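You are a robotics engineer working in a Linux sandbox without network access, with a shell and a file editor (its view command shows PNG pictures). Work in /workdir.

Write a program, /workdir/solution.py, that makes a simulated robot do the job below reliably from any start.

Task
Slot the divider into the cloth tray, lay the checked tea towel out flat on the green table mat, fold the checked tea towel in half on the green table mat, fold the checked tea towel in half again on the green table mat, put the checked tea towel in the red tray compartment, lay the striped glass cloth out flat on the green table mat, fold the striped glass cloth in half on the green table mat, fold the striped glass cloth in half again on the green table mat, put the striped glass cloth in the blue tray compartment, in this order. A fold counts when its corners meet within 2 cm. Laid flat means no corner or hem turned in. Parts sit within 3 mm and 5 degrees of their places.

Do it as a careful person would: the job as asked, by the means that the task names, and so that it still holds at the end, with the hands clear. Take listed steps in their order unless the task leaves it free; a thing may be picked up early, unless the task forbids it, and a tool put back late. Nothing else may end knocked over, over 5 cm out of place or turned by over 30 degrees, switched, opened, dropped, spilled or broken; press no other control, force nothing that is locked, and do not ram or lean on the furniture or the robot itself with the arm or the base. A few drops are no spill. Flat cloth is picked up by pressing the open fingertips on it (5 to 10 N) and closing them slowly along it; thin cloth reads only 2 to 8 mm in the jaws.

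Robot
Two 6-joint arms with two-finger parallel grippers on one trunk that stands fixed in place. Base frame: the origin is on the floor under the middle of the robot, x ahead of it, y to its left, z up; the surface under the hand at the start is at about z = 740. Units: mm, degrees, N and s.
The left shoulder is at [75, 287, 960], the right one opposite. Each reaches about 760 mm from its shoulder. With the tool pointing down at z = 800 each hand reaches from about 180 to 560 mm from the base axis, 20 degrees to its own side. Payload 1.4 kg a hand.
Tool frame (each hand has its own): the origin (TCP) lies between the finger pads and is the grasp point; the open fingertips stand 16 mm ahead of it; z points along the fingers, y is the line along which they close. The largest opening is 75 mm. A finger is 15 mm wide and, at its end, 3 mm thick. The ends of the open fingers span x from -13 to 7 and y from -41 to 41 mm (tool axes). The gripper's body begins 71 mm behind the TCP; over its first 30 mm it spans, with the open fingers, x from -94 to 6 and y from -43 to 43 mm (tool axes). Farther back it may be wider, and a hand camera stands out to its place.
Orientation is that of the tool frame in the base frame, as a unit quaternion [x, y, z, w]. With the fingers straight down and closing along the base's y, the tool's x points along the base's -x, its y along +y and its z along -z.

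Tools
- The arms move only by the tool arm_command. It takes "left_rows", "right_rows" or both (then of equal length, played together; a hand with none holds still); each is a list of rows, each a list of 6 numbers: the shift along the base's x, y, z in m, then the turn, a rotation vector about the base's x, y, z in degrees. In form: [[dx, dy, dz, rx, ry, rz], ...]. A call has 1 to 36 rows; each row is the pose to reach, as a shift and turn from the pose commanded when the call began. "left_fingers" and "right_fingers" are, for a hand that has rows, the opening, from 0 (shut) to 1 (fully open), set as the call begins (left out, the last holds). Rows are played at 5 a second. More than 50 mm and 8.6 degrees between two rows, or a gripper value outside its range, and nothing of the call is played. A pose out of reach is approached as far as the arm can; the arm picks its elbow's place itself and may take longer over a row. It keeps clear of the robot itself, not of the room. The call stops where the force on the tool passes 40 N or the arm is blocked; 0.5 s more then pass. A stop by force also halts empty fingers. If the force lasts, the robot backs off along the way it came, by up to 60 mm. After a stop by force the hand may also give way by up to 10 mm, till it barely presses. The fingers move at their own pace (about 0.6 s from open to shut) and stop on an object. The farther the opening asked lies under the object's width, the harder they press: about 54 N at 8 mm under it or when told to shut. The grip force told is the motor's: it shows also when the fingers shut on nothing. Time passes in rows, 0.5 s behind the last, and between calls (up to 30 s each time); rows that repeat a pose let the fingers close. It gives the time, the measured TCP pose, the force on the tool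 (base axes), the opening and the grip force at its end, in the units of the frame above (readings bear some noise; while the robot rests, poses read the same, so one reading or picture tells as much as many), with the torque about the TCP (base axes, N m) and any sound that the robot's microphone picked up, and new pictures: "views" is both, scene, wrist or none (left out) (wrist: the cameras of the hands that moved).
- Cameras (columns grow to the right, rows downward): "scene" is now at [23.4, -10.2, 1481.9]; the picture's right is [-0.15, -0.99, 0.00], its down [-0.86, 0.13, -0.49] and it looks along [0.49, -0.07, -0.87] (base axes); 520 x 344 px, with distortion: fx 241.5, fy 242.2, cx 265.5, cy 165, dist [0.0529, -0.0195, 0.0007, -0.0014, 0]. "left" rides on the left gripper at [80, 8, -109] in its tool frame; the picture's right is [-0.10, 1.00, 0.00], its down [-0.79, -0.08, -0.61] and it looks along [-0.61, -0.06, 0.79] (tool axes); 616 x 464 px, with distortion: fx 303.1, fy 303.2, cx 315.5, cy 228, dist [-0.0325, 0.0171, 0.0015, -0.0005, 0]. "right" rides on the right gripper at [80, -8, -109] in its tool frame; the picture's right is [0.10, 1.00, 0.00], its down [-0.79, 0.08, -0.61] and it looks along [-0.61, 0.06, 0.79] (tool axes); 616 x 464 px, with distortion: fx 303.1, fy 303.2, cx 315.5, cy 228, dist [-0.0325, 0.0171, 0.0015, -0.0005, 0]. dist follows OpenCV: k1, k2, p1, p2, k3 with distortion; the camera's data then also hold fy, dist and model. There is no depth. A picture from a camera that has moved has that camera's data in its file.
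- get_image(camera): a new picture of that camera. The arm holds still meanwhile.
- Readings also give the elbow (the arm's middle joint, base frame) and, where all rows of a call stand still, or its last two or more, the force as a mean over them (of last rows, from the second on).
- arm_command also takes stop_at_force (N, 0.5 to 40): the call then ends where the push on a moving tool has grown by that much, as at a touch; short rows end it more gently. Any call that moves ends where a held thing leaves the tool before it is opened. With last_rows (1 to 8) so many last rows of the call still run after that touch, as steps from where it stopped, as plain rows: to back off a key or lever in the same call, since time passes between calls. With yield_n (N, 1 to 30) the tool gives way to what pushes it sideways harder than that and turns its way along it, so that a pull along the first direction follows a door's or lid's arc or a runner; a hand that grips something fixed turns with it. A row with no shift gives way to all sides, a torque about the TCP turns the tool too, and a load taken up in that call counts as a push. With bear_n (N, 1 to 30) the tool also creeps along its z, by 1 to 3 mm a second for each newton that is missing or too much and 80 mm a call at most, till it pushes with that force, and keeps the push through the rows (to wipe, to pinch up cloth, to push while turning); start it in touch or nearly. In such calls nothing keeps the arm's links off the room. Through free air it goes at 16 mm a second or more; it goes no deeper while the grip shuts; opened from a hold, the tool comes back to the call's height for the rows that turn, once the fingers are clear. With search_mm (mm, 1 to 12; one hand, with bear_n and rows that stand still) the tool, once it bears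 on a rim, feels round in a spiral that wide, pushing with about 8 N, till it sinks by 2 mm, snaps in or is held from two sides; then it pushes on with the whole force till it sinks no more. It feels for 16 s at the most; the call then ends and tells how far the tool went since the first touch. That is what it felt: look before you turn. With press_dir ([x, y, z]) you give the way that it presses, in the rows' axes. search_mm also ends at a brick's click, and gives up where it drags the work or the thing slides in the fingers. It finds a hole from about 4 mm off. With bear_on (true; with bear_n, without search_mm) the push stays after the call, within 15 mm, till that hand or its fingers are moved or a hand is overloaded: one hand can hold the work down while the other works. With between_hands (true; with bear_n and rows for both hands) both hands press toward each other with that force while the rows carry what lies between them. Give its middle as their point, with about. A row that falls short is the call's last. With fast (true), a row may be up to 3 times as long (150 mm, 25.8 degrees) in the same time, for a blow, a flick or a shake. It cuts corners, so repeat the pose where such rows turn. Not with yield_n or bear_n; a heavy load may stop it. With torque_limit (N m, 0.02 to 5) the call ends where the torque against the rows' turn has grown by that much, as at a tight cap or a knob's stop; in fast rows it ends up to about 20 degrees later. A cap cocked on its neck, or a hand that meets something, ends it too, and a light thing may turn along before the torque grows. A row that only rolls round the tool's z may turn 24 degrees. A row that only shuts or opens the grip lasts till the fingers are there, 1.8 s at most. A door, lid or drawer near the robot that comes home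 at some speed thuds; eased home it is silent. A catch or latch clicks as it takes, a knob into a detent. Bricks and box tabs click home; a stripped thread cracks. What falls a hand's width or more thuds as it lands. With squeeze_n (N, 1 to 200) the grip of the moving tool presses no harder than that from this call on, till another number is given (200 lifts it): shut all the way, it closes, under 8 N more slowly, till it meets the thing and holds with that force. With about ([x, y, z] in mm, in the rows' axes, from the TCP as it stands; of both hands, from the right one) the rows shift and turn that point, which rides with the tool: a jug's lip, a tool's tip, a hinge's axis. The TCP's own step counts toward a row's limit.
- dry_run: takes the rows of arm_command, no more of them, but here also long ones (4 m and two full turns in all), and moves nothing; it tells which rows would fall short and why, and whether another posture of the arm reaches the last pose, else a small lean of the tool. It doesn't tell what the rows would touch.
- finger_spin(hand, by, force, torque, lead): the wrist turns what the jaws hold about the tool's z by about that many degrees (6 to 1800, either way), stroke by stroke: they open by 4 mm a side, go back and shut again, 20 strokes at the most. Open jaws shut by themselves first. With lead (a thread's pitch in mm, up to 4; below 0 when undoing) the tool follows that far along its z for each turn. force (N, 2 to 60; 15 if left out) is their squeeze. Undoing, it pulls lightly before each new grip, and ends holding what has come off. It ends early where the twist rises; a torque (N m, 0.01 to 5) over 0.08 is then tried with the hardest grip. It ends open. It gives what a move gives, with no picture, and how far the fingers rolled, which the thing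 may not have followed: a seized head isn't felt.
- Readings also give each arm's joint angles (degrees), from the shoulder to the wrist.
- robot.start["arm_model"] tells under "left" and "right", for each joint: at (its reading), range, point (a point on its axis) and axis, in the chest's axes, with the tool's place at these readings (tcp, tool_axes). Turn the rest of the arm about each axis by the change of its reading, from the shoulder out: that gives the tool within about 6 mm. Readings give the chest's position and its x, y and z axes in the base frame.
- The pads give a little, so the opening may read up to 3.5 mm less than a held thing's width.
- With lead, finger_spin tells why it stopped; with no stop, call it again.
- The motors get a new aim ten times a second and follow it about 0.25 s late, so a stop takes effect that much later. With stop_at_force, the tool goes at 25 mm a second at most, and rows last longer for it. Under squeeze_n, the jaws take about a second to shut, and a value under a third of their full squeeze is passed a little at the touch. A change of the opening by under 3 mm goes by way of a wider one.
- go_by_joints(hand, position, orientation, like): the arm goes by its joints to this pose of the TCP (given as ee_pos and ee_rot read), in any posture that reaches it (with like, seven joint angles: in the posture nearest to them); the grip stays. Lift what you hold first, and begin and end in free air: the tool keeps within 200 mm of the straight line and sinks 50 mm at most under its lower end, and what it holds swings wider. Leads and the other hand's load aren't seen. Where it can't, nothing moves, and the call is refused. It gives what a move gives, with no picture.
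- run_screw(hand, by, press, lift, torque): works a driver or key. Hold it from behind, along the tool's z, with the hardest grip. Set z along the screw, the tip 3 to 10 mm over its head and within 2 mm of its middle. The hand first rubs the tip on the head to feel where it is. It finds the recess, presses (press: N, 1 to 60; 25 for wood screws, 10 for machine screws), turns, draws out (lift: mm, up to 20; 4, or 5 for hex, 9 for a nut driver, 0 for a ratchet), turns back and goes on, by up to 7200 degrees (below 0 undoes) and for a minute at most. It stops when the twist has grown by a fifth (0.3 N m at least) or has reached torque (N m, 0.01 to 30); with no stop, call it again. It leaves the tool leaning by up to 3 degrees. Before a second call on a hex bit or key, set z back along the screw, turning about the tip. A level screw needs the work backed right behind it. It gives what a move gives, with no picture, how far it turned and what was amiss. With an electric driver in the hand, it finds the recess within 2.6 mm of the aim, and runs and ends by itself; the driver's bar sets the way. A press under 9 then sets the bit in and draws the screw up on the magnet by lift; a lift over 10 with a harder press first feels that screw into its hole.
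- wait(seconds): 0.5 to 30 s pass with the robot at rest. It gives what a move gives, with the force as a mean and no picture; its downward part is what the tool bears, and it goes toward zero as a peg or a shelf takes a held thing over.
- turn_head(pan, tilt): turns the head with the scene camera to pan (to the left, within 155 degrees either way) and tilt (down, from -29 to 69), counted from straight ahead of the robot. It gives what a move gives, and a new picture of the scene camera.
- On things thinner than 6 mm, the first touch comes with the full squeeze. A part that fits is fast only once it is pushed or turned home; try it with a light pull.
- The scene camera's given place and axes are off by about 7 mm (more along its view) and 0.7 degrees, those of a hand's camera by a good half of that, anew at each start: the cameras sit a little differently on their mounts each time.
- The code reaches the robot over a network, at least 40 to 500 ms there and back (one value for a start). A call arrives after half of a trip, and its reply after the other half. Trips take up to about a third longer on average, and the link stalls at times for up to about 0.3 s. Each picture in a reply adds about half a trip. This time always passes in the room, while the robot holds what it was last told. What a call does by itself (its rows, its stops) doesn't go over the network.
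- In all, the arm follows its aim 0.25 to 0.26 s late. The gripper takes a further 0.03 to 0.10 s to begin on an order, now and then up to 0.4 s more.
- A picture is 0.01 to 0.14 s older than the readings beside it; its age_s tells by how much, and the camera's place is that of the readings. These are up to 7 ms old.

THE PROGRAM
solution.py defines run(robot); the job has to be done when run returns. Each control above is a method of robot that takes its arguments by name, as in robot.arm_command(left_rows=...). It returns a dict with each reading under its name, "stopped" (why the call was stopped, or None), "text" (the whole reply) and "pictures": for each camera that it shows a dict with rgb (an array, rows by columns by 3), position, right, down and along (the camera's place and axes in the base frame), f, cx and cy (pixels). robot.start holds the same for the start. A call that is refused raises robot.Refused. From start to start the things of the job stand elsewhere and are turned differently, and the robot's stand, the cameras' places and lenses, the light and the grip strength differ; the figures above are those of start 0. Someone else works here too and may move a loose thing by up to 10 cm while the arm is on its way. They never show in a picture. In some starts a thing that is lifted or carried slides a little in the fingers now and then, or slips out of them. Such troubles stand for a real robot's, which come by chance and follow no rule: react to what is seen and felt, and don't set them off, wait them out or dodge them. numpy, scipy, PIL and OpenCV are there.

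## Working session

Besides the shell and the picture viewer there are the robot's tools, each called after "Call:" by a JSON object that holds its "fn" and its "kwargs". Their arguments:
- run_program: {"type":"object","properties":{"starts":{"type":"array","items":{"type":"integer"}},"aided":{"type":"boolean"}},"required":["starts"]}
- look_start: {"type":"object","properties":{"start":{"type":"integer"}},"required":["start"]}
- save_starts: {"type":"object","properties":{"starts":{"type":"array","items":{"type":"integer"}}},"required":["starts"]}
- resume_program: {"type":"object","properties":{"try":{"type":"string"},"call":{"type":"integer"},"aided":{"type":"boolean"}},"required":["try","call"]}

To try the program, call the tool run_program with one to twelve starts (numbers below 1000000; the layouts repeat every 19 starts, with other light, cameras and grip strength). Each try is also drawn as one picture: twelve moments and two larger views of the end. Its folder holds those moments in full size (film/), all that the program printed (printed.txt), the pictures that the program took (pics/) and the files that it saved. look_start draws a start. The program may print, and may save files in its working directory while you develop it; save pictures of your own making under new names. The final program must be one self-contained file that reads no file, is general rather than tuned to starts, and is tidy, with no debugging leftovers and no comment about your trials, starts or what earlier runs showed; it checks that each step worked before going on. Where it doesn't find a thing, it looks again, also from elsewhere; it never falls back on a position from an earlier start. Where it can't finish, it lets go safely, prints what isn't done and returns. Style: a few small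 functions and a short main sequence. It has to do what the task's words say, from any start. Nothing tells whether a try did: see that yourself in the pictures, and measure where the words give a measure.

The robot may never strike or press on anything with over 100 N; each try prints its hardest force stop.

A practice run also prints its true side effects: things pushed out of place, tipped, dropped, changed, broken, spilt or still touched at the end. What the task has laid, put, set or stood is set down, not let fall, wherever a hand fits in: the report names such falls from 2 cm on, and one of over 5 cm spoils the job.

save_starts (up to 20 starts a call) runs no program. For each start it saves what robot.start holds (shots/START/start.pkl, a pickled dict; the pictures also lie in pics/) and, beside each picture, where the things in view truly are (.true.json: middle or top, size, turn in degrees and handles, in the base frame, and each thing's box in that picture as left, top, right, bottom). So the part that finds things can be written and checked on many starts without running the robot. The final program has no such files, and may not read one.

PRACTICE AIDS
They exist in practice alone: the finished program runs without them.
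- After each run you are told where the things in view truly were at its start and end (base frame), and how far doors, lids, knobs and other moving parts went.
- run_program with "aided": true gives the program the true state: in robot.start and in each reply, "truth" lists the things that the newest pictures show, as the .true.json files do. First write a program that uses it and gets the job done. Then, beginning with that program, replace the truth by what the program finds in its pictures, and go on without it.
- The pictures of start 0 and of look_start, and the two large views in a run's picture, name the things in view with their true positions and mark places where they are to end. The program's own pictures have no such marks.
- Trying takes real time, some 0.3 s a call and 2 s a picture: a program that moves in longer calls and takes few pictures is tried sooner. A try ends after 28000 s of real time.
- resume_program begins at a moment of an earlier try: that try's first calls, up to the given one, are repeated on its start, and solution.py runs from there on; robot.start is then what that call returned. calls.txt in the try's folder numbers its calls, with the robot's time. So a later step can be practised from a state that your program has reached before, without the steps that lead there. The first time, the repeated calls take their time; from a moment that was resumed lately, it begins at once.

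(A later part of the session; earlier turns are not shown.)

```bash
cd /workdir && wc -l dev/*.py && cat dev/p1_core.py
```

```text
    13 dev/build.py
    42 dev/cal1.py
    72 dev/cal2.py
    28 dev/cal3.py
    12 dev/cal4.py
    32 dev/cal5.py
     7 dev/cal6.py
    11 dev/cal7.py
    12 dev/clr.py
    78 dev/dbg.py
    12 dev/e1.py
    17 dev/e10.py
    11 dev/e2.py
    20 dev/e3.py
    13 dev/e4.py
     5 dev/e5.py
    11 dev/e6.py
    32 dev/e7.py
     8 dev/e8.py
    14 dev/e9.py
    80 dev/exp.py
   968 dev/full.py
    40 dev/kin.py
   132 dev/lib0.py
    10 dev/mont.py
    17 dev/off.py
   532 dev/p1_core.py
   215 dev/p2_divider.py
    84 dev/p3_cloth.py
   129 dev/p4_fold.py
    23 dev/rows.py
  2680 total
import re

import cv2
import numpy as np
from scipy import ndimage as ndi
from scipy.optimize import least_squares
from scipy.spatial.transform import Rotation

# Lengths are mm and angles degrees. The frame is the base frame as the head camera sees the mat in it.
TABLE_Z, MAT_Z = 740.0, 741.0
MAT_SIZE = (560.0, 440.0)
TIP = np.array([7.0, 0.0, 16.0])                    # between the fingertips' points, in tool axes
TIP_EDGES = np.array([[7.2, -39, 16], [7.2, 39, 16]])  # what a hand camera sees as the open fingers' points
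JOINT_STIFFNESS = np.array([80.0, 80, 80, 10, 10, 10])  # N m per radian
WHITE = 190.0                                       # the table's grey level in a balanced picture
UP = np.array([0.0, 0.0, 1.0])


class Trouble(Exception):
    """A step that could not be done."""


class Mishap(Exception):
    """A move or grasp that went wrong, after which the step may be tried again."""


# ---------------------------------------------------------------- geometry

def turn(vector):
    """Rotation matrix of a rotation vector in degrees."""
    return cv2.Rodrigues(np.radians(np.asarray(vector, float)))[0]


def turn_vector(matrix):
    return Rotation.from_matrix(matrix).as_rotvec(degrees=True)


def unit(vector):
    return np.asarray(vector, float) / (np.linalg.norm(vector) + 1e-9)


def heading(vector):
    return float(np.degrees(np.arctan2(vector[1], vector[0])))


def towards(angle):
    return np.array([np.cos(np.radians(angle)), np.sin(np.radians(angle))])


def left_of(vector):
    return np.array([-vector[1], vector[0]])


def wrap(angle, period=360.0):
    return (angle + period / 2) % period - period / 2


def at(xy, z):
    return np.array([xy[0], xy[1], z], float)


def facing(yaw, lean=0.0):
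    """Fingers down and closing across `yaw`, their tips swung towards `yaw` by `lean`."""
    return turn([0, 0, yaw]) @ turn([0, -lean, 0]) @ np.diag([-1.0, 1.0, -1.0])


def between(a, b, share):
    return a[0] + (b[0] - a[0]) * share, turn(turn_vector(b[1] @ a[1].T) * share) @ a[1]


def steps_between(a, b, shift, angle):
    return 1 + int(max(np.linalg.norm(b[0] - a[0]) / shift, np.linalg.norm(turn_vector(b[1] @ a[1].T)) / angle))


def rectangle(centre, yaw, size):
    """Corners, anticlockwise from the far right one."""
    along, across = towards(yaw) * size[0] / 2, towards(yaw + 90) * size[1] / 2
    return np.array([centre[:2] + a * along + b * across for a, b in ((1, -1), (1, 1), (-1, 1), (-1, -1))])


# ---------------------------------------------------------------- pictures

class View:
    """A picture with its camera; `white` is the colour that this camera gives the table."""

    def __init__(self, picture, white=WHITE):
        self.rgb = np.clip(np.asarray(picture["rgb"]) * (WHITE / white), 0, 255).astype(np.uint8)
        self.place = np.array(picture["position"], float)
        self.axes = Rotation.from_matrix(np.array([picture[k] for k in ("right", "down", "along")]).T).as_matrix()
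        self.lens = np.array([[picture["f"], 0, picture["cx"]],
                              [0, picture.get("fy", picture["f"]), picture["cy"]], [0, 0, 1.0]])
        self.dist = np.array(picture.get("dist", np.zeros(5)), float)

    def rays(self, pixels):
        pixels = np.asarray(pixels, float).reshape(-1, 1, 2)
        flat = (cv2.undistortPoints(pixels, self.lens, self.dist) if len(pixels) else pixels).reshape(-1, 2)
        return np.c_[flat, np.ones(len(flat))]

    def ground(self, pixels, z):
        """Where the pixels' rays meet the level z."""
        rays = self.rays(pixels) @ self.axes.T
        return (self.place + rays * ((z - self.place[2]) / np.minimum(rays[:, 2:], -1e-3)))[:, :2]

    def pixels(self, points):
        local = (np.asarray(points, float).reshape(-1, 3) - self.place) @ self.axes
        x, y = np.clip(local[:, :2] / np.maximum(local[:, 2:], 1.0), -1.6, 1.6).T
        k1, k2, p1, p2, k3 = self.dist
        r2 = x * x + y * y
        radial = 1 + r2 * (k1 + r2 * (k2 + r2 * k3))
        bent = np.c_[x * radial + 2 * p1 * x * y + p2 * (r2 + 2 * x * x), y * radial + p1 * (r2 + 2 * y * y) + 2 * p2 * x * y]
        return bent * np.diag(self.lens)[:2] + self.lens[:2, 2]


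class Plan:
    """A picture redrawn as a map of the table."""

    def __init__(self, view, z=MAT_Z + 2, step=2.0, box=(230, 890, -300, 520)):
        self.origin, self.step = np.array([box[0], box[2]], float), step
        self.places = np.stack(np.meshgrid(np.arange(*box[:2], step), np.arange(*box[2:], step), indexing="ij"), -1)
        pixels = view.pixels(np.c_[self.places.reshape(-1, 2), np.full(self.places[..., 0].size, z)])
        self.pixels = pixels.reshape(self.places.shape).astype(np.float32)
        self.seen = ((self.pixels > 1) & (self.pixels < np.array(view.rgb.shape[1::-1]) - 2)).all(2)
        self.rgb = self.redraw(view.rgb)

    def redraw(self, image):
        return cv2.remap(image, self.pixels, None, cv2.INTER_CUBIC)

    def inside(self, corners, margin=0.0):
        """The cells within an anticlockwise polygon."""
        return np.all([(self.places - a) @ left_of(unit(b - a)) > margin for a, b in zip(corners, np.roll(corners, -1, 0))], 0)

    def border(self, mask):
        contours, _ = cv2.findContours(mask.astype(np.uint8), cv2.RETR_EXTERNAL, cv2.CHAIN_APPROX_NONE)
        return self.origin + self.step * max(contours, key=cv2.contourArea)[:, 0, ::-1]


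def remounted(place, axes, shift):
    """A camera pose moved by six numbers in its own axes."""
    return place + axes @ shift[:3], axes @ turn(shift[3:6])


def blobs(mask, least):
    labels, count = ndi.label(mask)
    return np.isin(labels, 1 + np.flatnonzero(np.bincount(labels.ravel(), minlength=count + 1)[1:] >= least))


def is_green(rgb):
    r, g, b = cv2.GaussianBlur(rgb.astype(np.float32), (0, 0), 0.7).transpose(2, 0, 1)
    return (g - (r + b) / 2 > 0.11 * ((r + g + b) / 3 + 15)) & (g > 1.04 * r) & (g > 1.04 * b)


def dyed(rgb, colour, depth=1.35):
    r, g, b = cv2.GaussianBlur(rgb.astype(np.float32), (0, 0), 0.7).transpose(2, 0, 1) + 8
    return (r > depth * g) & (g < 1.35 * b) if colour == "red" else (b > 1.25 * r) & (b > 1.1 * g)


def outline(rgb, mask, reach=4.0):
    """The mask's border to a fraction of a pixel, its outward normals, and the colours inside and outside."""
    gy, gx = np.gradient(cv2.GaussianBlur(mask.astype(np.float32), (0, 0), 2.0))
    v, u = np.nonzero(mask & ~ndi.binary_erosion(mask, border_value=1))
    normals = -np.c_[gx[v, u], gy[v, u]]
    normals /= np.linalg.norm(normals, axis=1, keepdims=True) + 1e-9
    steps = np.arange(-reach + 0.5, reach + 0.6, 0.5)
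    line = np.c_[u, v][:, None] + normals[:, None] * steps[:, None]
    colours = np.stack([ndi.map_coordinates(rgb[..., c].astype(np.float32), [line[..., 1], line[..., 0]], order=1)
                        for c in range(3)], -1)
    inner, outer = colours[:, :3].mean(1), colours[:, -3:].mean(1)
    change = inner - outer
    share = ((colours - outer[:, None]) * change[:, None]).sum(2) / ((change ** 2).sum(1, keepdims=True) + 1e-6)
    points = np.c_[u, v] + normals * (steps[0] - 0.25 + 0.5 * np.clip(share, 0, 1).sum(1))[:, None]
    keep = (line.min((1, 2)) > 1) & (line.max(1) < np.array(mask.shape[::-1]) - 2).all(1)
    return points[keep], normals[keep], inner[keep], outer[keep]


def straight_run(points, tolerance):
    """Which of the points lie on their best line."""
    pairs = np.random.default_rng(0).integers(len(points), size=(120, 2))
    steps = points[pairs[:, 1]] - points[pairs[:, 0]]
    lengths = np.linalg.norm(steps, axis=1, keepdims=True)
    normals = steps[:, ::-1] * [-1, 1] / (lengths + 1e-12)
    near = (np.abs(((points - points[pairs[:, :1]]) * normals[:, None]).sum(2)) < tolerance) & (lengths > 0)
    return near[near.sum(1).argmax()]


def side_lines(view, points, normals, z, yaw, least=40):
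    """Sorts border pixels to the sides of a level rectangle; gives (side, ray) for two points of each side."""
    if len(points) < least:
        return []
    ground = view.ground(points, z)
    outward = (view.ground(points + normals[:, ::-1] * [1, -1], z) - ground)[:, ::-1] * [1, -1]
    outward *= np.sign((outward * (view.ground(points + normals, z) - ground)).sum(1, keepdims=True))
    sides = np.round((np.degrees(np.arctan2(outward[:, 1], outward[:, 0])) - yaw) / 90).astype(int) % 4
    found = []
    for side in range(4):
        flat = view.rays(points)[sides == side, :2]
        if len(flat) >= least and len(flat := flat[straight_run(flat, 0.8 / view.lens[0, 0])]) >= least:
            _, spread, axes = np.linalg.svd(flat - flat.mean(0), full_matrices=False)
            found += [(side, np.r_[flat.mean(0) + end * axes[0] * spread[0] / len(flat) ** 0.5, 1]) for end in (-1, 1)]
    return found


def line_errors(place, axes, lines, corners, z):
    """How far, in about pixels, the sighted sides lie from those of a level rectangle."""
    if not lines:
        return np.zeros(0)
    sides, rays = np.array([side for side, _ in lines]), np.array([ray for _, ray in lines])
    corners = np.c_[corners, np.full(4, z)] - place
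    planes = np.cross(corners[sides], corners[(sides + 1) % 4]) @ axes
    return 300 * (planes * rays).sum(1) / np.hypot(planes[:, 0], planes[:, 1])


def mat_border(view):
    """Where the mat meets the bare table: pixels, outward normals and the table's colours."""
    points, normals, inner, outer = outline(view.rgb, blobs(ndi.binary_opening(is_green(view.rgb), iterations=2), 600))
    table = (outer.min(1) > 0.9 * inner[:, 1]) & (np.ptp(outer, axis=1) < 0.33 * outer.max(1))
    return points[table], normals[table], outer[table]


def mat_lines(view, yaw):
    return side_lines(view, *mat_border(view)[:2], MAT_Z, yaw)


def table_colour(pictures):
    """The colour that a camera gives the table: roughly that of its bright pixels, then that beside the mat."""
    colours = np.vstack([np.asarray(picture["rgb"], float)[::4, ::4].reshape(-1, 3) for picture in pictures])
    low, high = np.percentile(colours.min(1), [85, 97])
    rough = np.median(colours[(colours.min(1) >= low) & (colours.min(1) <= high)], axis=0)
    beside = np.vstack([mat_border(View(picture, rough))[2] for picture in pictures])
    return rough / WHITE * np.percentile(beside, 60, axis=0) if len(beside) > 50 else rough


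def finger_points(rgb, guesses):
    """The points of the two dark fingers near the guessed pixels."""
    found = []
    for u, v in guesses.astype(int):
        patch = cv2.resize(rgb[v - 35:v + 35, u - 35:u + 35, 1].astype(np.float32), None, fx=4, fy=4,
                           interpolation=cv2.INTER_CUBIC)
        labels, _ = ndi.label(patch < (np.percentile(patch, 4) + np.median(patch)) / 2)
        if not labels[-1].any():
            return None
        rows, columns = np.nonzero(labels == np.bincount(labels[-1][labels[-1] > 0]).argmax())
        point = rows < rows.min() + 12
        found.append([u - 35.4 + columns[point].mean() / 4, v - 37.4 + rows[point].mean() / 4])
    return np.array(found)


# ---------------------------------------------------------------- arms

class Arm:
    """Kinematics of one arm, and the gap between its readings and where it truly is."""

    JOINTS = [0, 1, 3, 4, 5, 6]
    # Joint offsets, sag of joints 2 to 4, shift of the foot, shift and turn of the camera: expected value and spread.
    USUAL = np.array([0, 0, 0, 0, 0, 0, 0.04, 0.08, 0.25, 0, 0, 0, 0, 0, 0, 0, 0, 0])
    SPREAD = np.array([1, 1, 1, 3, 2.5, 3.5, 0.02, 0.04, 0.15, 14, 12, 4, 4, 4, 8, 0.4, 0.4, 0.4])

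    def __init__(self, side, start):
        model, chest = start["arm_model"][side], np.array(start["chest position"])
        self.side, self.sign = side, 1 if side == "left" else -1
        self.zero, self.limits = np.array(model["at"])[self.JOINTS], np.array(model["range"])[self.JOINTS]
        self.axes = np.array([unit(model["axis"][j]) for j in self.JOINTS])
        self.points, self.tcp = np.array(model["point"])[self.JOINTS] + chest, model["tcp"] + chest
        self.tool = Rotation.from_matrix(np.array(model["tool_axes"]).T).as_matrix()
        self.errors = self.USUAL.copy()
        self.read(start)
        self.told = self.reading       # the commanded pose, in the readings' terms
        self.aim = self.pose           # the true pose that it stands for
        self.push, self.adrift = 0.0, False
        camera = View(start["pictures"][side])
        self.mount = self.reading[1].T @ (camera.place - self.reading[0]), self.reading[1].T @ camera.axes

    def read(self, reply):
        self.reading = (np.array(reply[self.side + "_ee_pos"], float),
                        Rotation.from_quat(reply[self.side + "_ee_rot"]).as_matrix())
        self.joints = np.array(reply[self.side + "_joint angles"], float)[self.JOINTS]
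        self.force, self.width = np.array(reply[self.side + "_contact_force"]), reply[self.side + "_width"]

    def chain(self, joints):
        """Tool place and axes, and each joint's point and axis."""
        axes, shift, points, pins = np.eye(3), np.zeros(3), [], []
        for point, axis, angle in zip(self.points, self.axes, joints - self.zero):
            points.append(axes @ point + shift)
            pins.append(axes @ axis)
            step = turn(axis * angle)
            shift, axes = shift + axes @ (point - step @ point), axes @ step
        return axes @ self.tcp + shift, axes @ self.tool, np.array(points), np.array(pins)

    def bearing(self, place):
        return heading(place[:2] - self.points[0, :2])

    def solve(self, place, axes):
        """Joint angles for a pose, and whether they reach it with room to spare."""
        joints = np.array([self.bearing(place) * self.axes[0, 2], 30, 80, 50, 90, 0])
        joints[5] = wrap(heading(axes[:, 1]) - 90 - self.bearing(place)) * np.sign(self.chain(joints)[3][5, 2])
        for _ in range(25):
            here, tool, points, pins = self.chain(joints)
            miss = np.r_[place - here, 200 * cv2.Rodrigues(axes @ tool.T)[0].ravel()]
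            if np.linalg.norm(miss) < 0.2:
                return joints, joints[2] > 22
            slopes = np.vstack([np.cross(pins, here - points).T, 200 * pins.T])
            step = np.degrees(np.linalg.solve(slopes.T @ slopes + 25 * np.eye(6), slopes.T @ miss))
            joints = np.clip(joints + step * min(1, 25 / np.abs(step).max()), self.limits[:, 0] + 3, self.limits[:, 1] - 3)
        return joints, False

    def gap(self, joints, errors=None):
        """The turn and shift that take read places to true ones in this posture."""
        errors = self.errors if errors is None else errors
        place, axes, points, pins = self.chain(joints)
        weights = [(1.5, (points[1] + points[2]) / 2), (1.0, (points[2] + points[3]) / 2),
                   (0.5, points[4]), (0.4, points[5]), (0.6, points[5] + 40 * axes[:, 2])]
        bent = joints + errors[:6]
        for j in (1, 2, 3):
            moment = sum(mass * (centre - points[j]) for mass, centre in weights[j - 1:])
            bent[j] += errors[5 + j] * 0.00981 * (pins[j, 1] * moment[0] - pins[j, 0] * moment[1])
        true_place, true_axes, _, _ = self.chain(bent)
        rotation = true_axes @ axes.T
        return rotation, true_place + errors[9:12] - rotation @ place

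    @property
    def pose(self):
        """Where the tool truly is."""
        rotation, shift = self.gap(self.joints)
        return rotation @ self.reading[0] + shift, rotation @ self.reading[1]

    def command(self, place, axes, push=0.0):
        """The pose to tell for a true pose; `push` (N) preloads the soft joints straight down."""
        told = place, axes
        for _ in range(2):
            joints, reached = self.solve(*told)
            rotation, shift = self.gap(joints)
            told = rotation.T @ (place - shift), rotation.T @ axes
        if push:
            here, tool, points, pins = self.chain(joints)
            torques = np.cross(pins, here - points) @ (-push * UP) / 1000
            there, sprung, _, _ = self.chain(joints + np.degrees(torques / JOINT_STIFFNESS))
            told = told[0] + there - here, sprung @ tool.T @ told[1]
        return told

    def reaches(self, place, axes):
        return self.solve(*self.command(place, axes))[1]

    def leaned(self, place, axes):
        """The axes, with the fingers swung away from the shoulder as far as the place needs."""
        pivot = np.r_[towards(self.bearing(place) - 90), 0]
        return next((tried for lean in range(0, 72, 4) if self.reaches(place, tried := turn(lean * pivot) @ axes)), axes)

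    def camera(self, view, joints, errors=None):
        rotation, shift = self.gap(joints, errors)
        errors = self.errors if errors is None else errors
        return remounted(rotation @ view.place + shift, rotation @ view.axes, errors[12:])

    def calibrate(self, sightings, mat):
        """Fits the errors to (view, joints, mat lines) sightings and to the fingers in them; gives the misfit."""
        view = sightings[0][0]
        local = (TIP_EDGES - self.mount[0]) @ self.mount[1]
        steady = np.percentile([s[0].rgb for s in sightings], 75, axis=0)
        seen = finger_points(steady, view.pixels(view.place + local @ view.axes.T))
        if seen is None:
            return np.inf

        def misfit(scaled):
            errors = self.USUAL + scaled * self.SPREAD
            tips = (local - errors[12:15]) @ turn(errors[15:])
            return np.concatenate([line_errors(*self.camera(v, q, errors), lines, mat, MAT_Z) for v, q, lines in sightings]
                                  + [600 * (tips / tips[:, 2:] - view.rays(seen))[:, :2].ravel(), scaled])

        fit = least_squares(misfit, least_squares(misfit, np.zeros(18), max_nfev=8).x, loss="soft_l1", f_scale=2, max_nfev=12)
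        self.errors = self.USUAL + fit.x * self.SPREAD
        return np.median(np.abs(fit.fun[:-22]))


class Rig:
    """The robot with its calibration: takes and gives true poses."""

    def __init__(self, robot):
        self.robot = robot
        self.left, self.right = self.arms = Arm("left", robot.start), Arm("right", robot.start)
        self.head_shift, self.whites = np.zeros(6), {}
        self.mat = None

    def take(self, reply):
        for arm in self.arms:
            arm.read(reply)
        return reply

    def look(self, arm=None):
        """A new picture from a hand, or from the head."""
        name = arm.side if arm else "scene"
        view = View(self.robot.get_image(camera=name)["pictures"][name], self.whites[name])
        view.place, view.axes = arm.camera(view, arm.joints) if arm else remounted(view.place, view.axes, self.head_shift)
        DBG.view(self, name, view)  #DBG
        return view

    def rows(self, paths, speed):
        """Commanded poses, five a second, along straight legs that all the given hands finish together."""
        rows, ends = {arm: [arm.told] for arm in paths}, {}
        legs = {arm: [(*arm.aim, arm.push)] + [(*pose, 0.0)[:3] for pose in path] for arm, path in paths.items()}
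        for k in range(1, max(map(len, legs.values()))):
            spans = {arm: (leg[k - 1], leg[k]) for arm, leg in legs.items() if k < len(leg)}
            pieces = max(steps_between(a, b, 90, 32) for a, b in spans.values())
            for share in np.arange(1, pieces + 1) / pieces:
                goals = {arm: rows[arm][-1] for arm in paths}
                for arm, (a, b) in spans.items():
                    place, axes = between(a, b, share)
                    ends[arm] = place, arm.leaned(place, axes), a[2] + (b[2] - a[2]) * share
                    goals[arm] = arm.command(*ends[arm])
                count = max(steps_between(rows[arm][-1], goals[arm], min(speed / 5, 48), 8) for arm in paths)
                for arm in paths:
                    rows[arm] += [between(rows[arm][-1], goals[arm], s / count) for s in range(1, count + 1)]
        return rows, ends

    def play(self, paths, speed=200.0, hold=0, fingers=None, **options):
        """Plays {arm: [(place, axes[, push]), ...]} together. Gives None, or why the robot stopped."""
        rows, ends = self.rows(paths, speed)
        rows = {arm: poses[1:] + poses[-1:] * hold for arm, poses in rows.items()}
        for first in range(0, max(map(len, rows.values())), 36):
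            call = {arm.side + "_fingers": float(np.clip(mm / 75, 0, 1)) for arm, mm in (fingers or {}).items()}
            for arm, poses in rows.items():
                call[arm.side + "_rows"] = [np.r_[(p - arm.told[0]) / 1000, turn_vector(a @ arm.told[1].T)].tolist()
                                            for p, a in poses[first:first + 36]]
            reply = self.take(self.robot.arm_command(**call, **options))
            short = max(map(float, re.findall(r"short by ([\d.]+) mm", reply["text"])), default=0.0)
            stop = reply["stopped"] or ("out of reach" if short > 8 else None)
            for arm, poses in rows.items():
                arm.told = poses[first:first + 36][-1]
                if stop:
                    arm.told, arm.aim, arm.push = arm.reading, arm.pose, 0.0
                elif arm in ends:
                    arm.aim, arm.push = ends[arm][:2], ends[arm][2]
                arm.adrift |= bool(stop) or "short by" in reply["text"]
            DBG.moved(self, paths, reply)  #DBG
            if stop:
                return stop
        return None

    def move(self, paths, **options):
        if stop := self.play(paths, **options):
            raise Mishap(stop)

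    def grip(self, fingers, squeeze=200, rows=1):
        """Sets {arm: opening} with the hands standing still."""
        self.play({arm: [] for arm in fingers}, hold=rows, fingers=fingers, squeeze_n=squeeze)

    def jump(self, arm, place, axes):
        """Goes through free air by the joints, which also renews the commanded pose."""
        axes = arm.leaned(place, axes)
        told = arm.command(place, axes)
        try:
            reply = self.take(self.robot.go_by_joints(hand=arm.side, position=told[0].tolist(),
                                                      orientation=Rotation.from_matrix(told[1]).as_quat().tolist()))
        except self.robot.Refused:
            return self.play({arm: [(place, axes)]})
        arm.told, arm.aim = (arm.reading, arm.pose) if reply["stopped"] else (told, (place, axes))
        arm.push, arm.adrift = 0.0, bool(reply["stopped"])
        DBG.moved(self, [arm], reply)  #DBG
        return reply["stopped"]

    def park(self, arms=None, wide=False):
        """Takes the hands up and aside, out of the head's view of the mat (wide: of the whole table)."""
        paths = {}
        for arm in arms or self.arms:
            bearing = arm.sign * (55 if wide else 12)
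            place = at(arm.points[0, :2] + 270 * towards(bearing), 960)
            rise = arm.aim[0] + UP * max(0.0, 850 - arm.aim[0][2])
            paths[arm] = [(rise, arm.aim[1]), (place, facing(bearing))]
        self.play(paths, speed=240, hold=1)
        for arm in paths:
            if arm.adrift:
                self.jump(arm, *paths[arm][-1])


def find_mat(rig):
    """Finds the mat, and corrects the head camera's pose by it."""
    for pan, tilt in ((0, 58), (-8, 54), (8, 62)):
        picture = rig.take(rig.robot.turn_head(pan=pan, tilt=tilt))["pictures"]["scene"]
        rig.whites["scene"] = table_colour([picture])
        view = View(picture, rig.whites["scene"])
        rows, columns = np.nonzero(blobs(ndi.binary_opening(is_green(view.rgb), iterations=2), 3000))
        if len(rows) == 0:
            continue
        centre, _, angle = cv2.minAreaRect(view.ground(np.c_[columns, rows], MAT_Z).astype(np.float32))
        lines = mat_lines(view, wrap(angle, 90))
        if len(lines) < 8:
            continue

        def misfit(x):
            seen = line_errors(*remounted(view.place, view.axes, x[3:]), lines, rectangle(x, x[2], MAT_SIZE), MAT_Z)
            return np.r_[seen / 0.3, x[3:] / [7, 7, 14, 0.7, 0.7, 0.7]]

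        fit = least_squares(misfit, np.r_[centre, wrap(angle, 90), np.zeros(6)])
        DBG.say("mat", fit.x, fit.fun[:8])  #DBG
        if np.abs(fit.fun).max() < 6:
            rig.mat_centre, rig.mat_yaw, rig.head_shift = fit.x[:2], fit.x[2], fit.x[3:]
            rig.mat = rectangle(rig.mat_centre, rig.mat_yaw, MAT_SIZE)
            return
    raise Trouble("the green mat is not to be seen")


def calibrate(rig, arm):
    """Looks at the mat's edges from several poses to learn where the hand truly is."""
    poses = [(-320, 90, 930, -15, 0), (-290, -10, 900, -60, 0), (-250, 170, 860, -45, 0), (-240, -60, 840, 10, 0),
             (-130, 130, 870, -95, 0), (-40, 160, 850, -20, 22), (-70, 20, 880, -55, 30), (-250, 120, 1040, -30, 20)]
    pictures, postures = [], []
    for attempt in range(2):
        for ahead, aside, z, yaw, lean in poses:
            place = rig.mat_centre + ahead * towards(rig.mat_yaw) + arm.sign * aside * towards(rig.mat_yaw + 90)
            rig.jump(arm, at(place, z + 25 * attempt), facing(rig.mat_yaw + arm.sign * yaw, lean))
            rig.take(rig.robot.wait(seconds=0.5))
            pictures.append(rig.robot.get_image(camera=arm.side)["pictures"][arm.side])
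            postures.append(arm.joints)
        rig.whites[arm.side] = table_colour(pictures)
        views = [View(picture, rig.whites[arm.side]) for picture in pictures]
        sightings = [(view, joints, mat_lines(view, rig.mat_yaw)) for view, joints in zip(views, postures)]
        misfit = arm.calibrate(sightings, rig.mat)
        arm.aim = arm.pose
        DBG.say("cal", arm.side, misfit, arm.errors, [len(s[2]) // 2 for s in sightings])  #DBG
        if misfit < 2.5 and sum(len(s[2]) for s in sightings) >= 24:
            return
    raise Trouble(f"the {arm.side} hand cannot tell its place from the mat")


def search(rig, finder, name, arm):
    """What the finder makes of the head's picture, or else of the hand's from several places."""
    for place in (None, None, (250, 250, 1030), (330, 100, 1030), (250, 400, 1030)):
        if place:
            rig.play({arm: [(np.array(place) * [1.0, arm.sign, 1.0], facing(0, -8))]}, hold=2)
        found = finder(rig.look(arm if place else None))
        if found is not None:
            return found
        if not place:
            rig.park(wide=True)
    raise Trouble(f"the {name} is not to be seen")
```

```bash
cd /workdir && cat dev/p2_divider.py
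```

```text
# ---------------------------------------------------------------- tray and divider

FLOOR_Z, RIM_Z = 746.0, 780.0
TRAY_INSIDE = (378.0, 238.0)
FLOOR_SIZE, FLOOR_AT = (173.0, 234.0), {"red": 100.5, "blue": -100.5}
DIVIDER = np.array([236.0, 14.0, 52.0])
BOX = np.array([[x, y, z] for x in (-0.5, 0.5) for y in (-0.5, 0.5) for z in (-0.5, 0.5)])


def beyond(view, rays, corners):
    """By about how many pixels the rays pass outside the convex body with these corners."""
    local = (corners - view.place) @ view.axes
    planes = np.cross(local[:, None], local).reshape(-1, 3)
    planes = planes[((planes @ local.T).max(1) < 1e-3) & planes.any(1)]
    return 300 * (rays @ planes.T / np.hypot(planes[:, 0], planes[:, 1])).max(1)


def fit_pose(misfit, pose, spread):
    """The pose near the given one that fits best, and its points' median misfit."""
    def errors(x, scale):
        misses = misfit(*remounted(*pose, x * spread))
        return np.r_[np.sign(misses) * scale * np.sqrt(np.log1p((misses / scale) ** 2) * 40 / len(misses)), x]

    x = np.zeros(6)
    for scale in (12, 4, 1.5):
        x = least_squares(errors, x, args=(scale,), max_nfev=15).x
    pose = remounted(*pose, x * spread)
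    return pose, np.median(np.abs(misfit(*pose)))


def thinned(points, count=250):
    return points[::len(points) // count + 1]


def fit_tray(view, guess, colours=("red", "blue"), divider=None):
    """The tray's pose (middle of its floor) from where its coloured floors meet wood, or None."""
    rays = {}
    for colour in colours:
        points, _, _, outer = outline(view.rgb, blobs(ndi.binary_opening(dyed(view.rgb, colour, 2.1), iterations=2), 300))
        keep = np.linalg.norm(view.ground(points, FLOOR_Z) - (guess[0] + guess[1][:, 0] * FLOOR_AT[colour])[:2], axis=1) < 175
        if divider:
            keep &= beyond(view, view.rays(points), divider[0] + BOX * DIVIDER @ divider[1].T) > 9
        rays[colour] = view.rays(thinned(points[keep & (outer[:, 1] > 1.15 * outer[:, 2])]))
    if sum(map(len, rays.values())) < 60:
        return None

    def misfit(place, axes):
        rim = place + (BOX[::2] * [*TRAY_INSIDE, 0] + UP * (RIM_Z - FLOOR_Z)) @ axes.T
        floors = {c: place + (BOX[::2] * [*FLOOR_SIZE, 0] + [FLOOR_AT[c], 0, 0]) @ axes.T for c in rays}
        return np.concatenate([np.maximum(beyond(view, rays[c], floors[c]), beyond(view, rays[c], rim)) for c in rays])

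    pose, miss = fit_pose(misfit, guess, np.array([10, 10, 1.5, 0.3, 0.3, 3]))
    DBG.say("tray", pose[0], turn_vector(pose[1]), miss)  #DBG
    return pose if miss < 1.5 else None


def spot_tray(view, yaw, colours=("red", "blue")):
    plan, middles = Plan(view, FLOOR_Z, box=(250, 890, -640, -100)), []
    for colour in colours:
        plain = ndi.distance_transform_edt(dyed(plan.rgb, colour, 1.9) & plan.seen) * plan.step > 35
        if not plain.any():
            return None
        middles.append(plan.places[plain].mean(0))
    yaw = heading(middles[0] - middles[1]) if len(middles) == 2 else yaw
    middle = np.mean([m - FLOOR_AT[c] * towards(yaw) for c, m in zip(colours, middles)], 0)
    return fit_tray(view, (at(middle, FLOOR_Z), turn([0, 0, yaw])), colours)


def is_dark_wood(rgb):
    r, g, b = cv2.GaussianBlur(rgb.astype(np.float32), (0, 0), 0.8).transpose(2, 0, 1) + 2
    return (g < 85) & (r > 1.02 * g) & (r < 2 * g) & (r > 1.22 * b) & (g > b)


def off_tray(view, rays, tray):
    shell = tray[0] + (BOX * [TRAY_INSIDE[0] + 12, TRAY_INSIDE[1] + 12, RIM_Z - TABLE_Z] + 14 * UP) @ tray[1].T
    return beyond(view, rays, shell) > 1.5


def fit_divider(view, guess, spread, tray=None):
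    """The divider's pose (its middle) from its dark outline, leaving out what may be the tray's wall; or None."""
    points, _, inner, outer = outline(view.rgb, blobs(ndi.binary_opening(is_dark_wood(view.rgb)), 60), 3.0)
    if len(points) < 40:
        return None
    rays = view.rays(points)
    near = np.abs(beyond(view, rays, guess[0] + BOX * DIVIDER @ guess[1].T)) < 4 + 4500 / np.linalg.norm(guess[0] - view.place)
    rays = thinned(rays[near & (outer.max(1) > 1.25 * inner.max(1)) & (tray is None or off_tray(view, rays, tray))])
    if len(rays) < 40:
        return None
    pose, miss = fit_pose(lambda place, axes: beyond(view, rays, place + BOX * DIVIDER @ axes.T), guess, np.array(spread))
    DBG.say("divider", pose[0], heading(pose[1][:, 0]), pose[1][2, :2] * 57.3, miss, len(rays))  #DBG
    DBG.box(view, rays, pose[0] + BOX * DIVIDER @ pose[1].T)  #DBG
    return pose if miss < 1 + 300 / np.linalg.norm(pose[0] - view.place) else None


def spot_divider(view, tray):
    """The divider where it stands outside the tray."""
    z = TABLE_Z + DIVIDER[2] / 2
    plan = Plan(view, z, 3.0, (280, 880, -600, 200))
    free = off_tray(view, view.rays(plan.pixels), tray).reshape(plan.seen.shape)
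    dark = plan.redraw(is_dark_wood(view.rgb).astype(np.float32)) * free
    cells, best = np.stack(np.mgrid[-52:53, -52:53], -1) * plan.step, (0.35, None, None)
    for yaw in range(-90, 90, 2):
        along, across = np.abs(cells @ towards(yaw)), np.abs(cells @ towards(yaw + 90))
        bar, ring = (along < 130) & (across < 13), (along < 150) & (across < 30)
        score = cv2.filter2D(dark, -1, bar / bar.sum() - 0.5 * (ring & ~bar) / (ring & ~bar).sum())
        if score.max() > best[0]:
            best = score.max(), plan.places.reshape(-1, 2)[score.argmax()], yaw
    DBG.say("bar", best)  #DBG
    return None if best[1] is None else fit_divider(view, (at(best[1], z), turn([0, 0, best[2]])), [8, 8, 0, 0, 0, 3], tray)


# How the hand holds the divider: from above, near the end that its camera sees.
HOLD = np.array([-62.0, 0.0, 19.0]), facing(0, 20)


def joined(pose, relative):
    return pose[0] + pose[1] @ relative[0], pose[1] @ relative[1]


def inverse(pose):
    return -pose[1].T @ pose[0], pose[1].T


def raised(pose, height):
    return pose[0] + height * UP, pose[1]


def take_divider(rig, tray, divider):
    """Grips the divider; gives its pose, or None."""
    arm = rig.right
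    for back, height in ((35, 60), (18, 36)):
        rig.play({arm: [joined(divider, (HOLD[0] + [-back, 0, height], HOLD[1]))]}, hold=2, fingers={arm: 34}, squeeze_n=200)
        divider = fit_divider(rig.look(arm), divider, [8, 8, 0, 0, 0, 3], tray)
        if divider is None:
            return None
    if rig.play({arm: [raised(joined(divider, HOLD), 28), joined(divider, HOLD)]}, speed=60, hold=1):
        return None
    rig.grip({arm: 0}, rows=3)
    return divider if 9 < arm.width < 17 else None


def slot_pose(tray, along=0.0, across=0.0, lift=0.0, tilt=0.0, swing=0.0):
    """A pose of the divider, counted from its seat at the lower corner of the end by the mat."""
    seat, corner = tray[1] @ turn([0, 0, -90]), DIVIDER * [0.5, 0, 0.5]
    axes = seat @ turn([0, 0, swing]) @ turn([0, -tilt, 0])
    return tray[0] + seat @ [along - corner[0], across, lift] + axes @ corner, axes


def slot_state(tray, pose):
    """The five numbers of slot_pose for a pose of the divider."""
    place, axes = joined(inverse(slot_pose(tray)), pose)
    corner = DIVIDER * [0.5, 0, 0.5]
    return np.r_[place + corner - axes @ corner, np.degrees(np.arcsin(axes[2, 0])), heading(axes[:, 0])]


def wiggle(start, end, swing, rows=18):
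    """Slot states from start to end, with a swing about them that dies away."""
    return [np.add(start, np.subtract(end, start) * min(1, 1.3 * k / rows)) + np.multiply(swing, np.sin(k * 1.05) * min(1, (rows - k) / 6))
            for k in range(1, rows + 1)]


def insert_divider(rig, tray):
    """Sets one end of the held divider into its slot, draws it to the wall and lowers the other end."""
    arm, held, rim = rig.right, inverse(HOLD), RIM_Z - FLOOR_Z

    def go(states, **options):
        stop = rig.play({arm: [joined(slot_pose(tray, *state), inverse(held)) for state in states]}, **options)
        DBG.say("slot", np.array(states[-1], float), slot_state(tray, joined(arm.pose, held)))  #DBG
        return np.full(5, np.inf) if stop else slot_state(tray, joined(arm.pose, held))

    rig.play({arm: [raised(arm.aim, max(5.0, RIM_Z + 63 - arm.aim[0][2]))]}, speed=80)
    if arm.width < 9 or np.isinf(go([(14, 32, rim + 14, 6, 0)], speed=120, hold=2)[0]):
        return False
    view = rig.look(arm)
    held = joined(inverse(arm.pose), fit_divider(view, joined(arm.pose, held), [6, 1, 1, 0, 0, 0.5]) or joined(arm.pose, held))
    tray = fit_tray(view, tray, divider=joined(arm.pose, held)) or tray
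    DBG.say("held", joined(HOLD, held)[0], turn_vector(joined(HOLD, held)[1]))  #DBG
    go([(9, 0, rim + 12, 6, 0)], speed=60)
    for short, width in ((9, 4), (13, 7), (24, 4)):
        if go(wiggle((short, 0, rim + 4, 6, 0), (short, 0, 20, 6, 0), (0, width, 0, 0, 0)))[2] < 27:
            break
    else:
        return False
    rig.look(arm)  #DBG
    go(wiggle((short, 0, 20, 6, 0), (-8, 0, 20, 6, 0), (0, short / 5, 0, 0, 0), 12))
    if not go(wiggle((-7, 0, 20, 6, 0), (-7, 0, 14, 0, 0), (0, 0, 0, 0, 1.5)))[3] < 3:
        go(wiggle((-9, 0, 14, 0, 0), (-9, 0, 14, 0, 0), (0, 0, 0, 0, 3)))
    state = go([(0, 0, -7, 0, 0)], speed=30, hold=2)
    rig.look(arm)  #DBG
    return state[2] < 9 and state[2] + np.radians(state[3]) * DIVIDER[0] < 16


def divider_is_seated(rig, tray):
    arm = rig.right
    rig.play({arm: [(at(tray[0][:2] - [40, 0], 880), facing(0, 12))]}, hold=2)
    view = rig.look(arm)
    tray = fit_tray(view, tray, divider=slot_pose(tray)) or tray
    seen = fit_divider(view, slot_pose(tray), [0, 0, 5, 0, 3, 0])
    return seen is not None and abs(seen[0][2] - slot_pose(tray)[0][2]) < 7 and abs(seen[1][2, 0]) < 0.03


def slot_divider(rig):
    arm = rig.right
    for _ in range(5):
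        tray = search(rig, lambda view: spot_tray(view, rig.mat_yaw), "tray", arm)
        stand = take_divider(rig, tray, search(rig, lambda view: spot_divider(view, tray), "divider", arm))
        if stand and not any(insert_divider(rig, tray) for _ in range(3) if arm.width > 9) and arm.width > 9:
            rig.play({arm: [raised(arm.aim, 40), raised(joined(stand, HOLD), 60), raised(joined(stand, HOLD), -2)]}, speed=80, hold=2)
        rig.grip({arm: 34})
        rig.play({arm: [raised(arm.aim, 60)]})
        seated = stand and divider_is_seated(rig, tray)
        rig.park(wide=True)
        if seated:
            return
    raise Trouble("the divider would not go into its slot")
```

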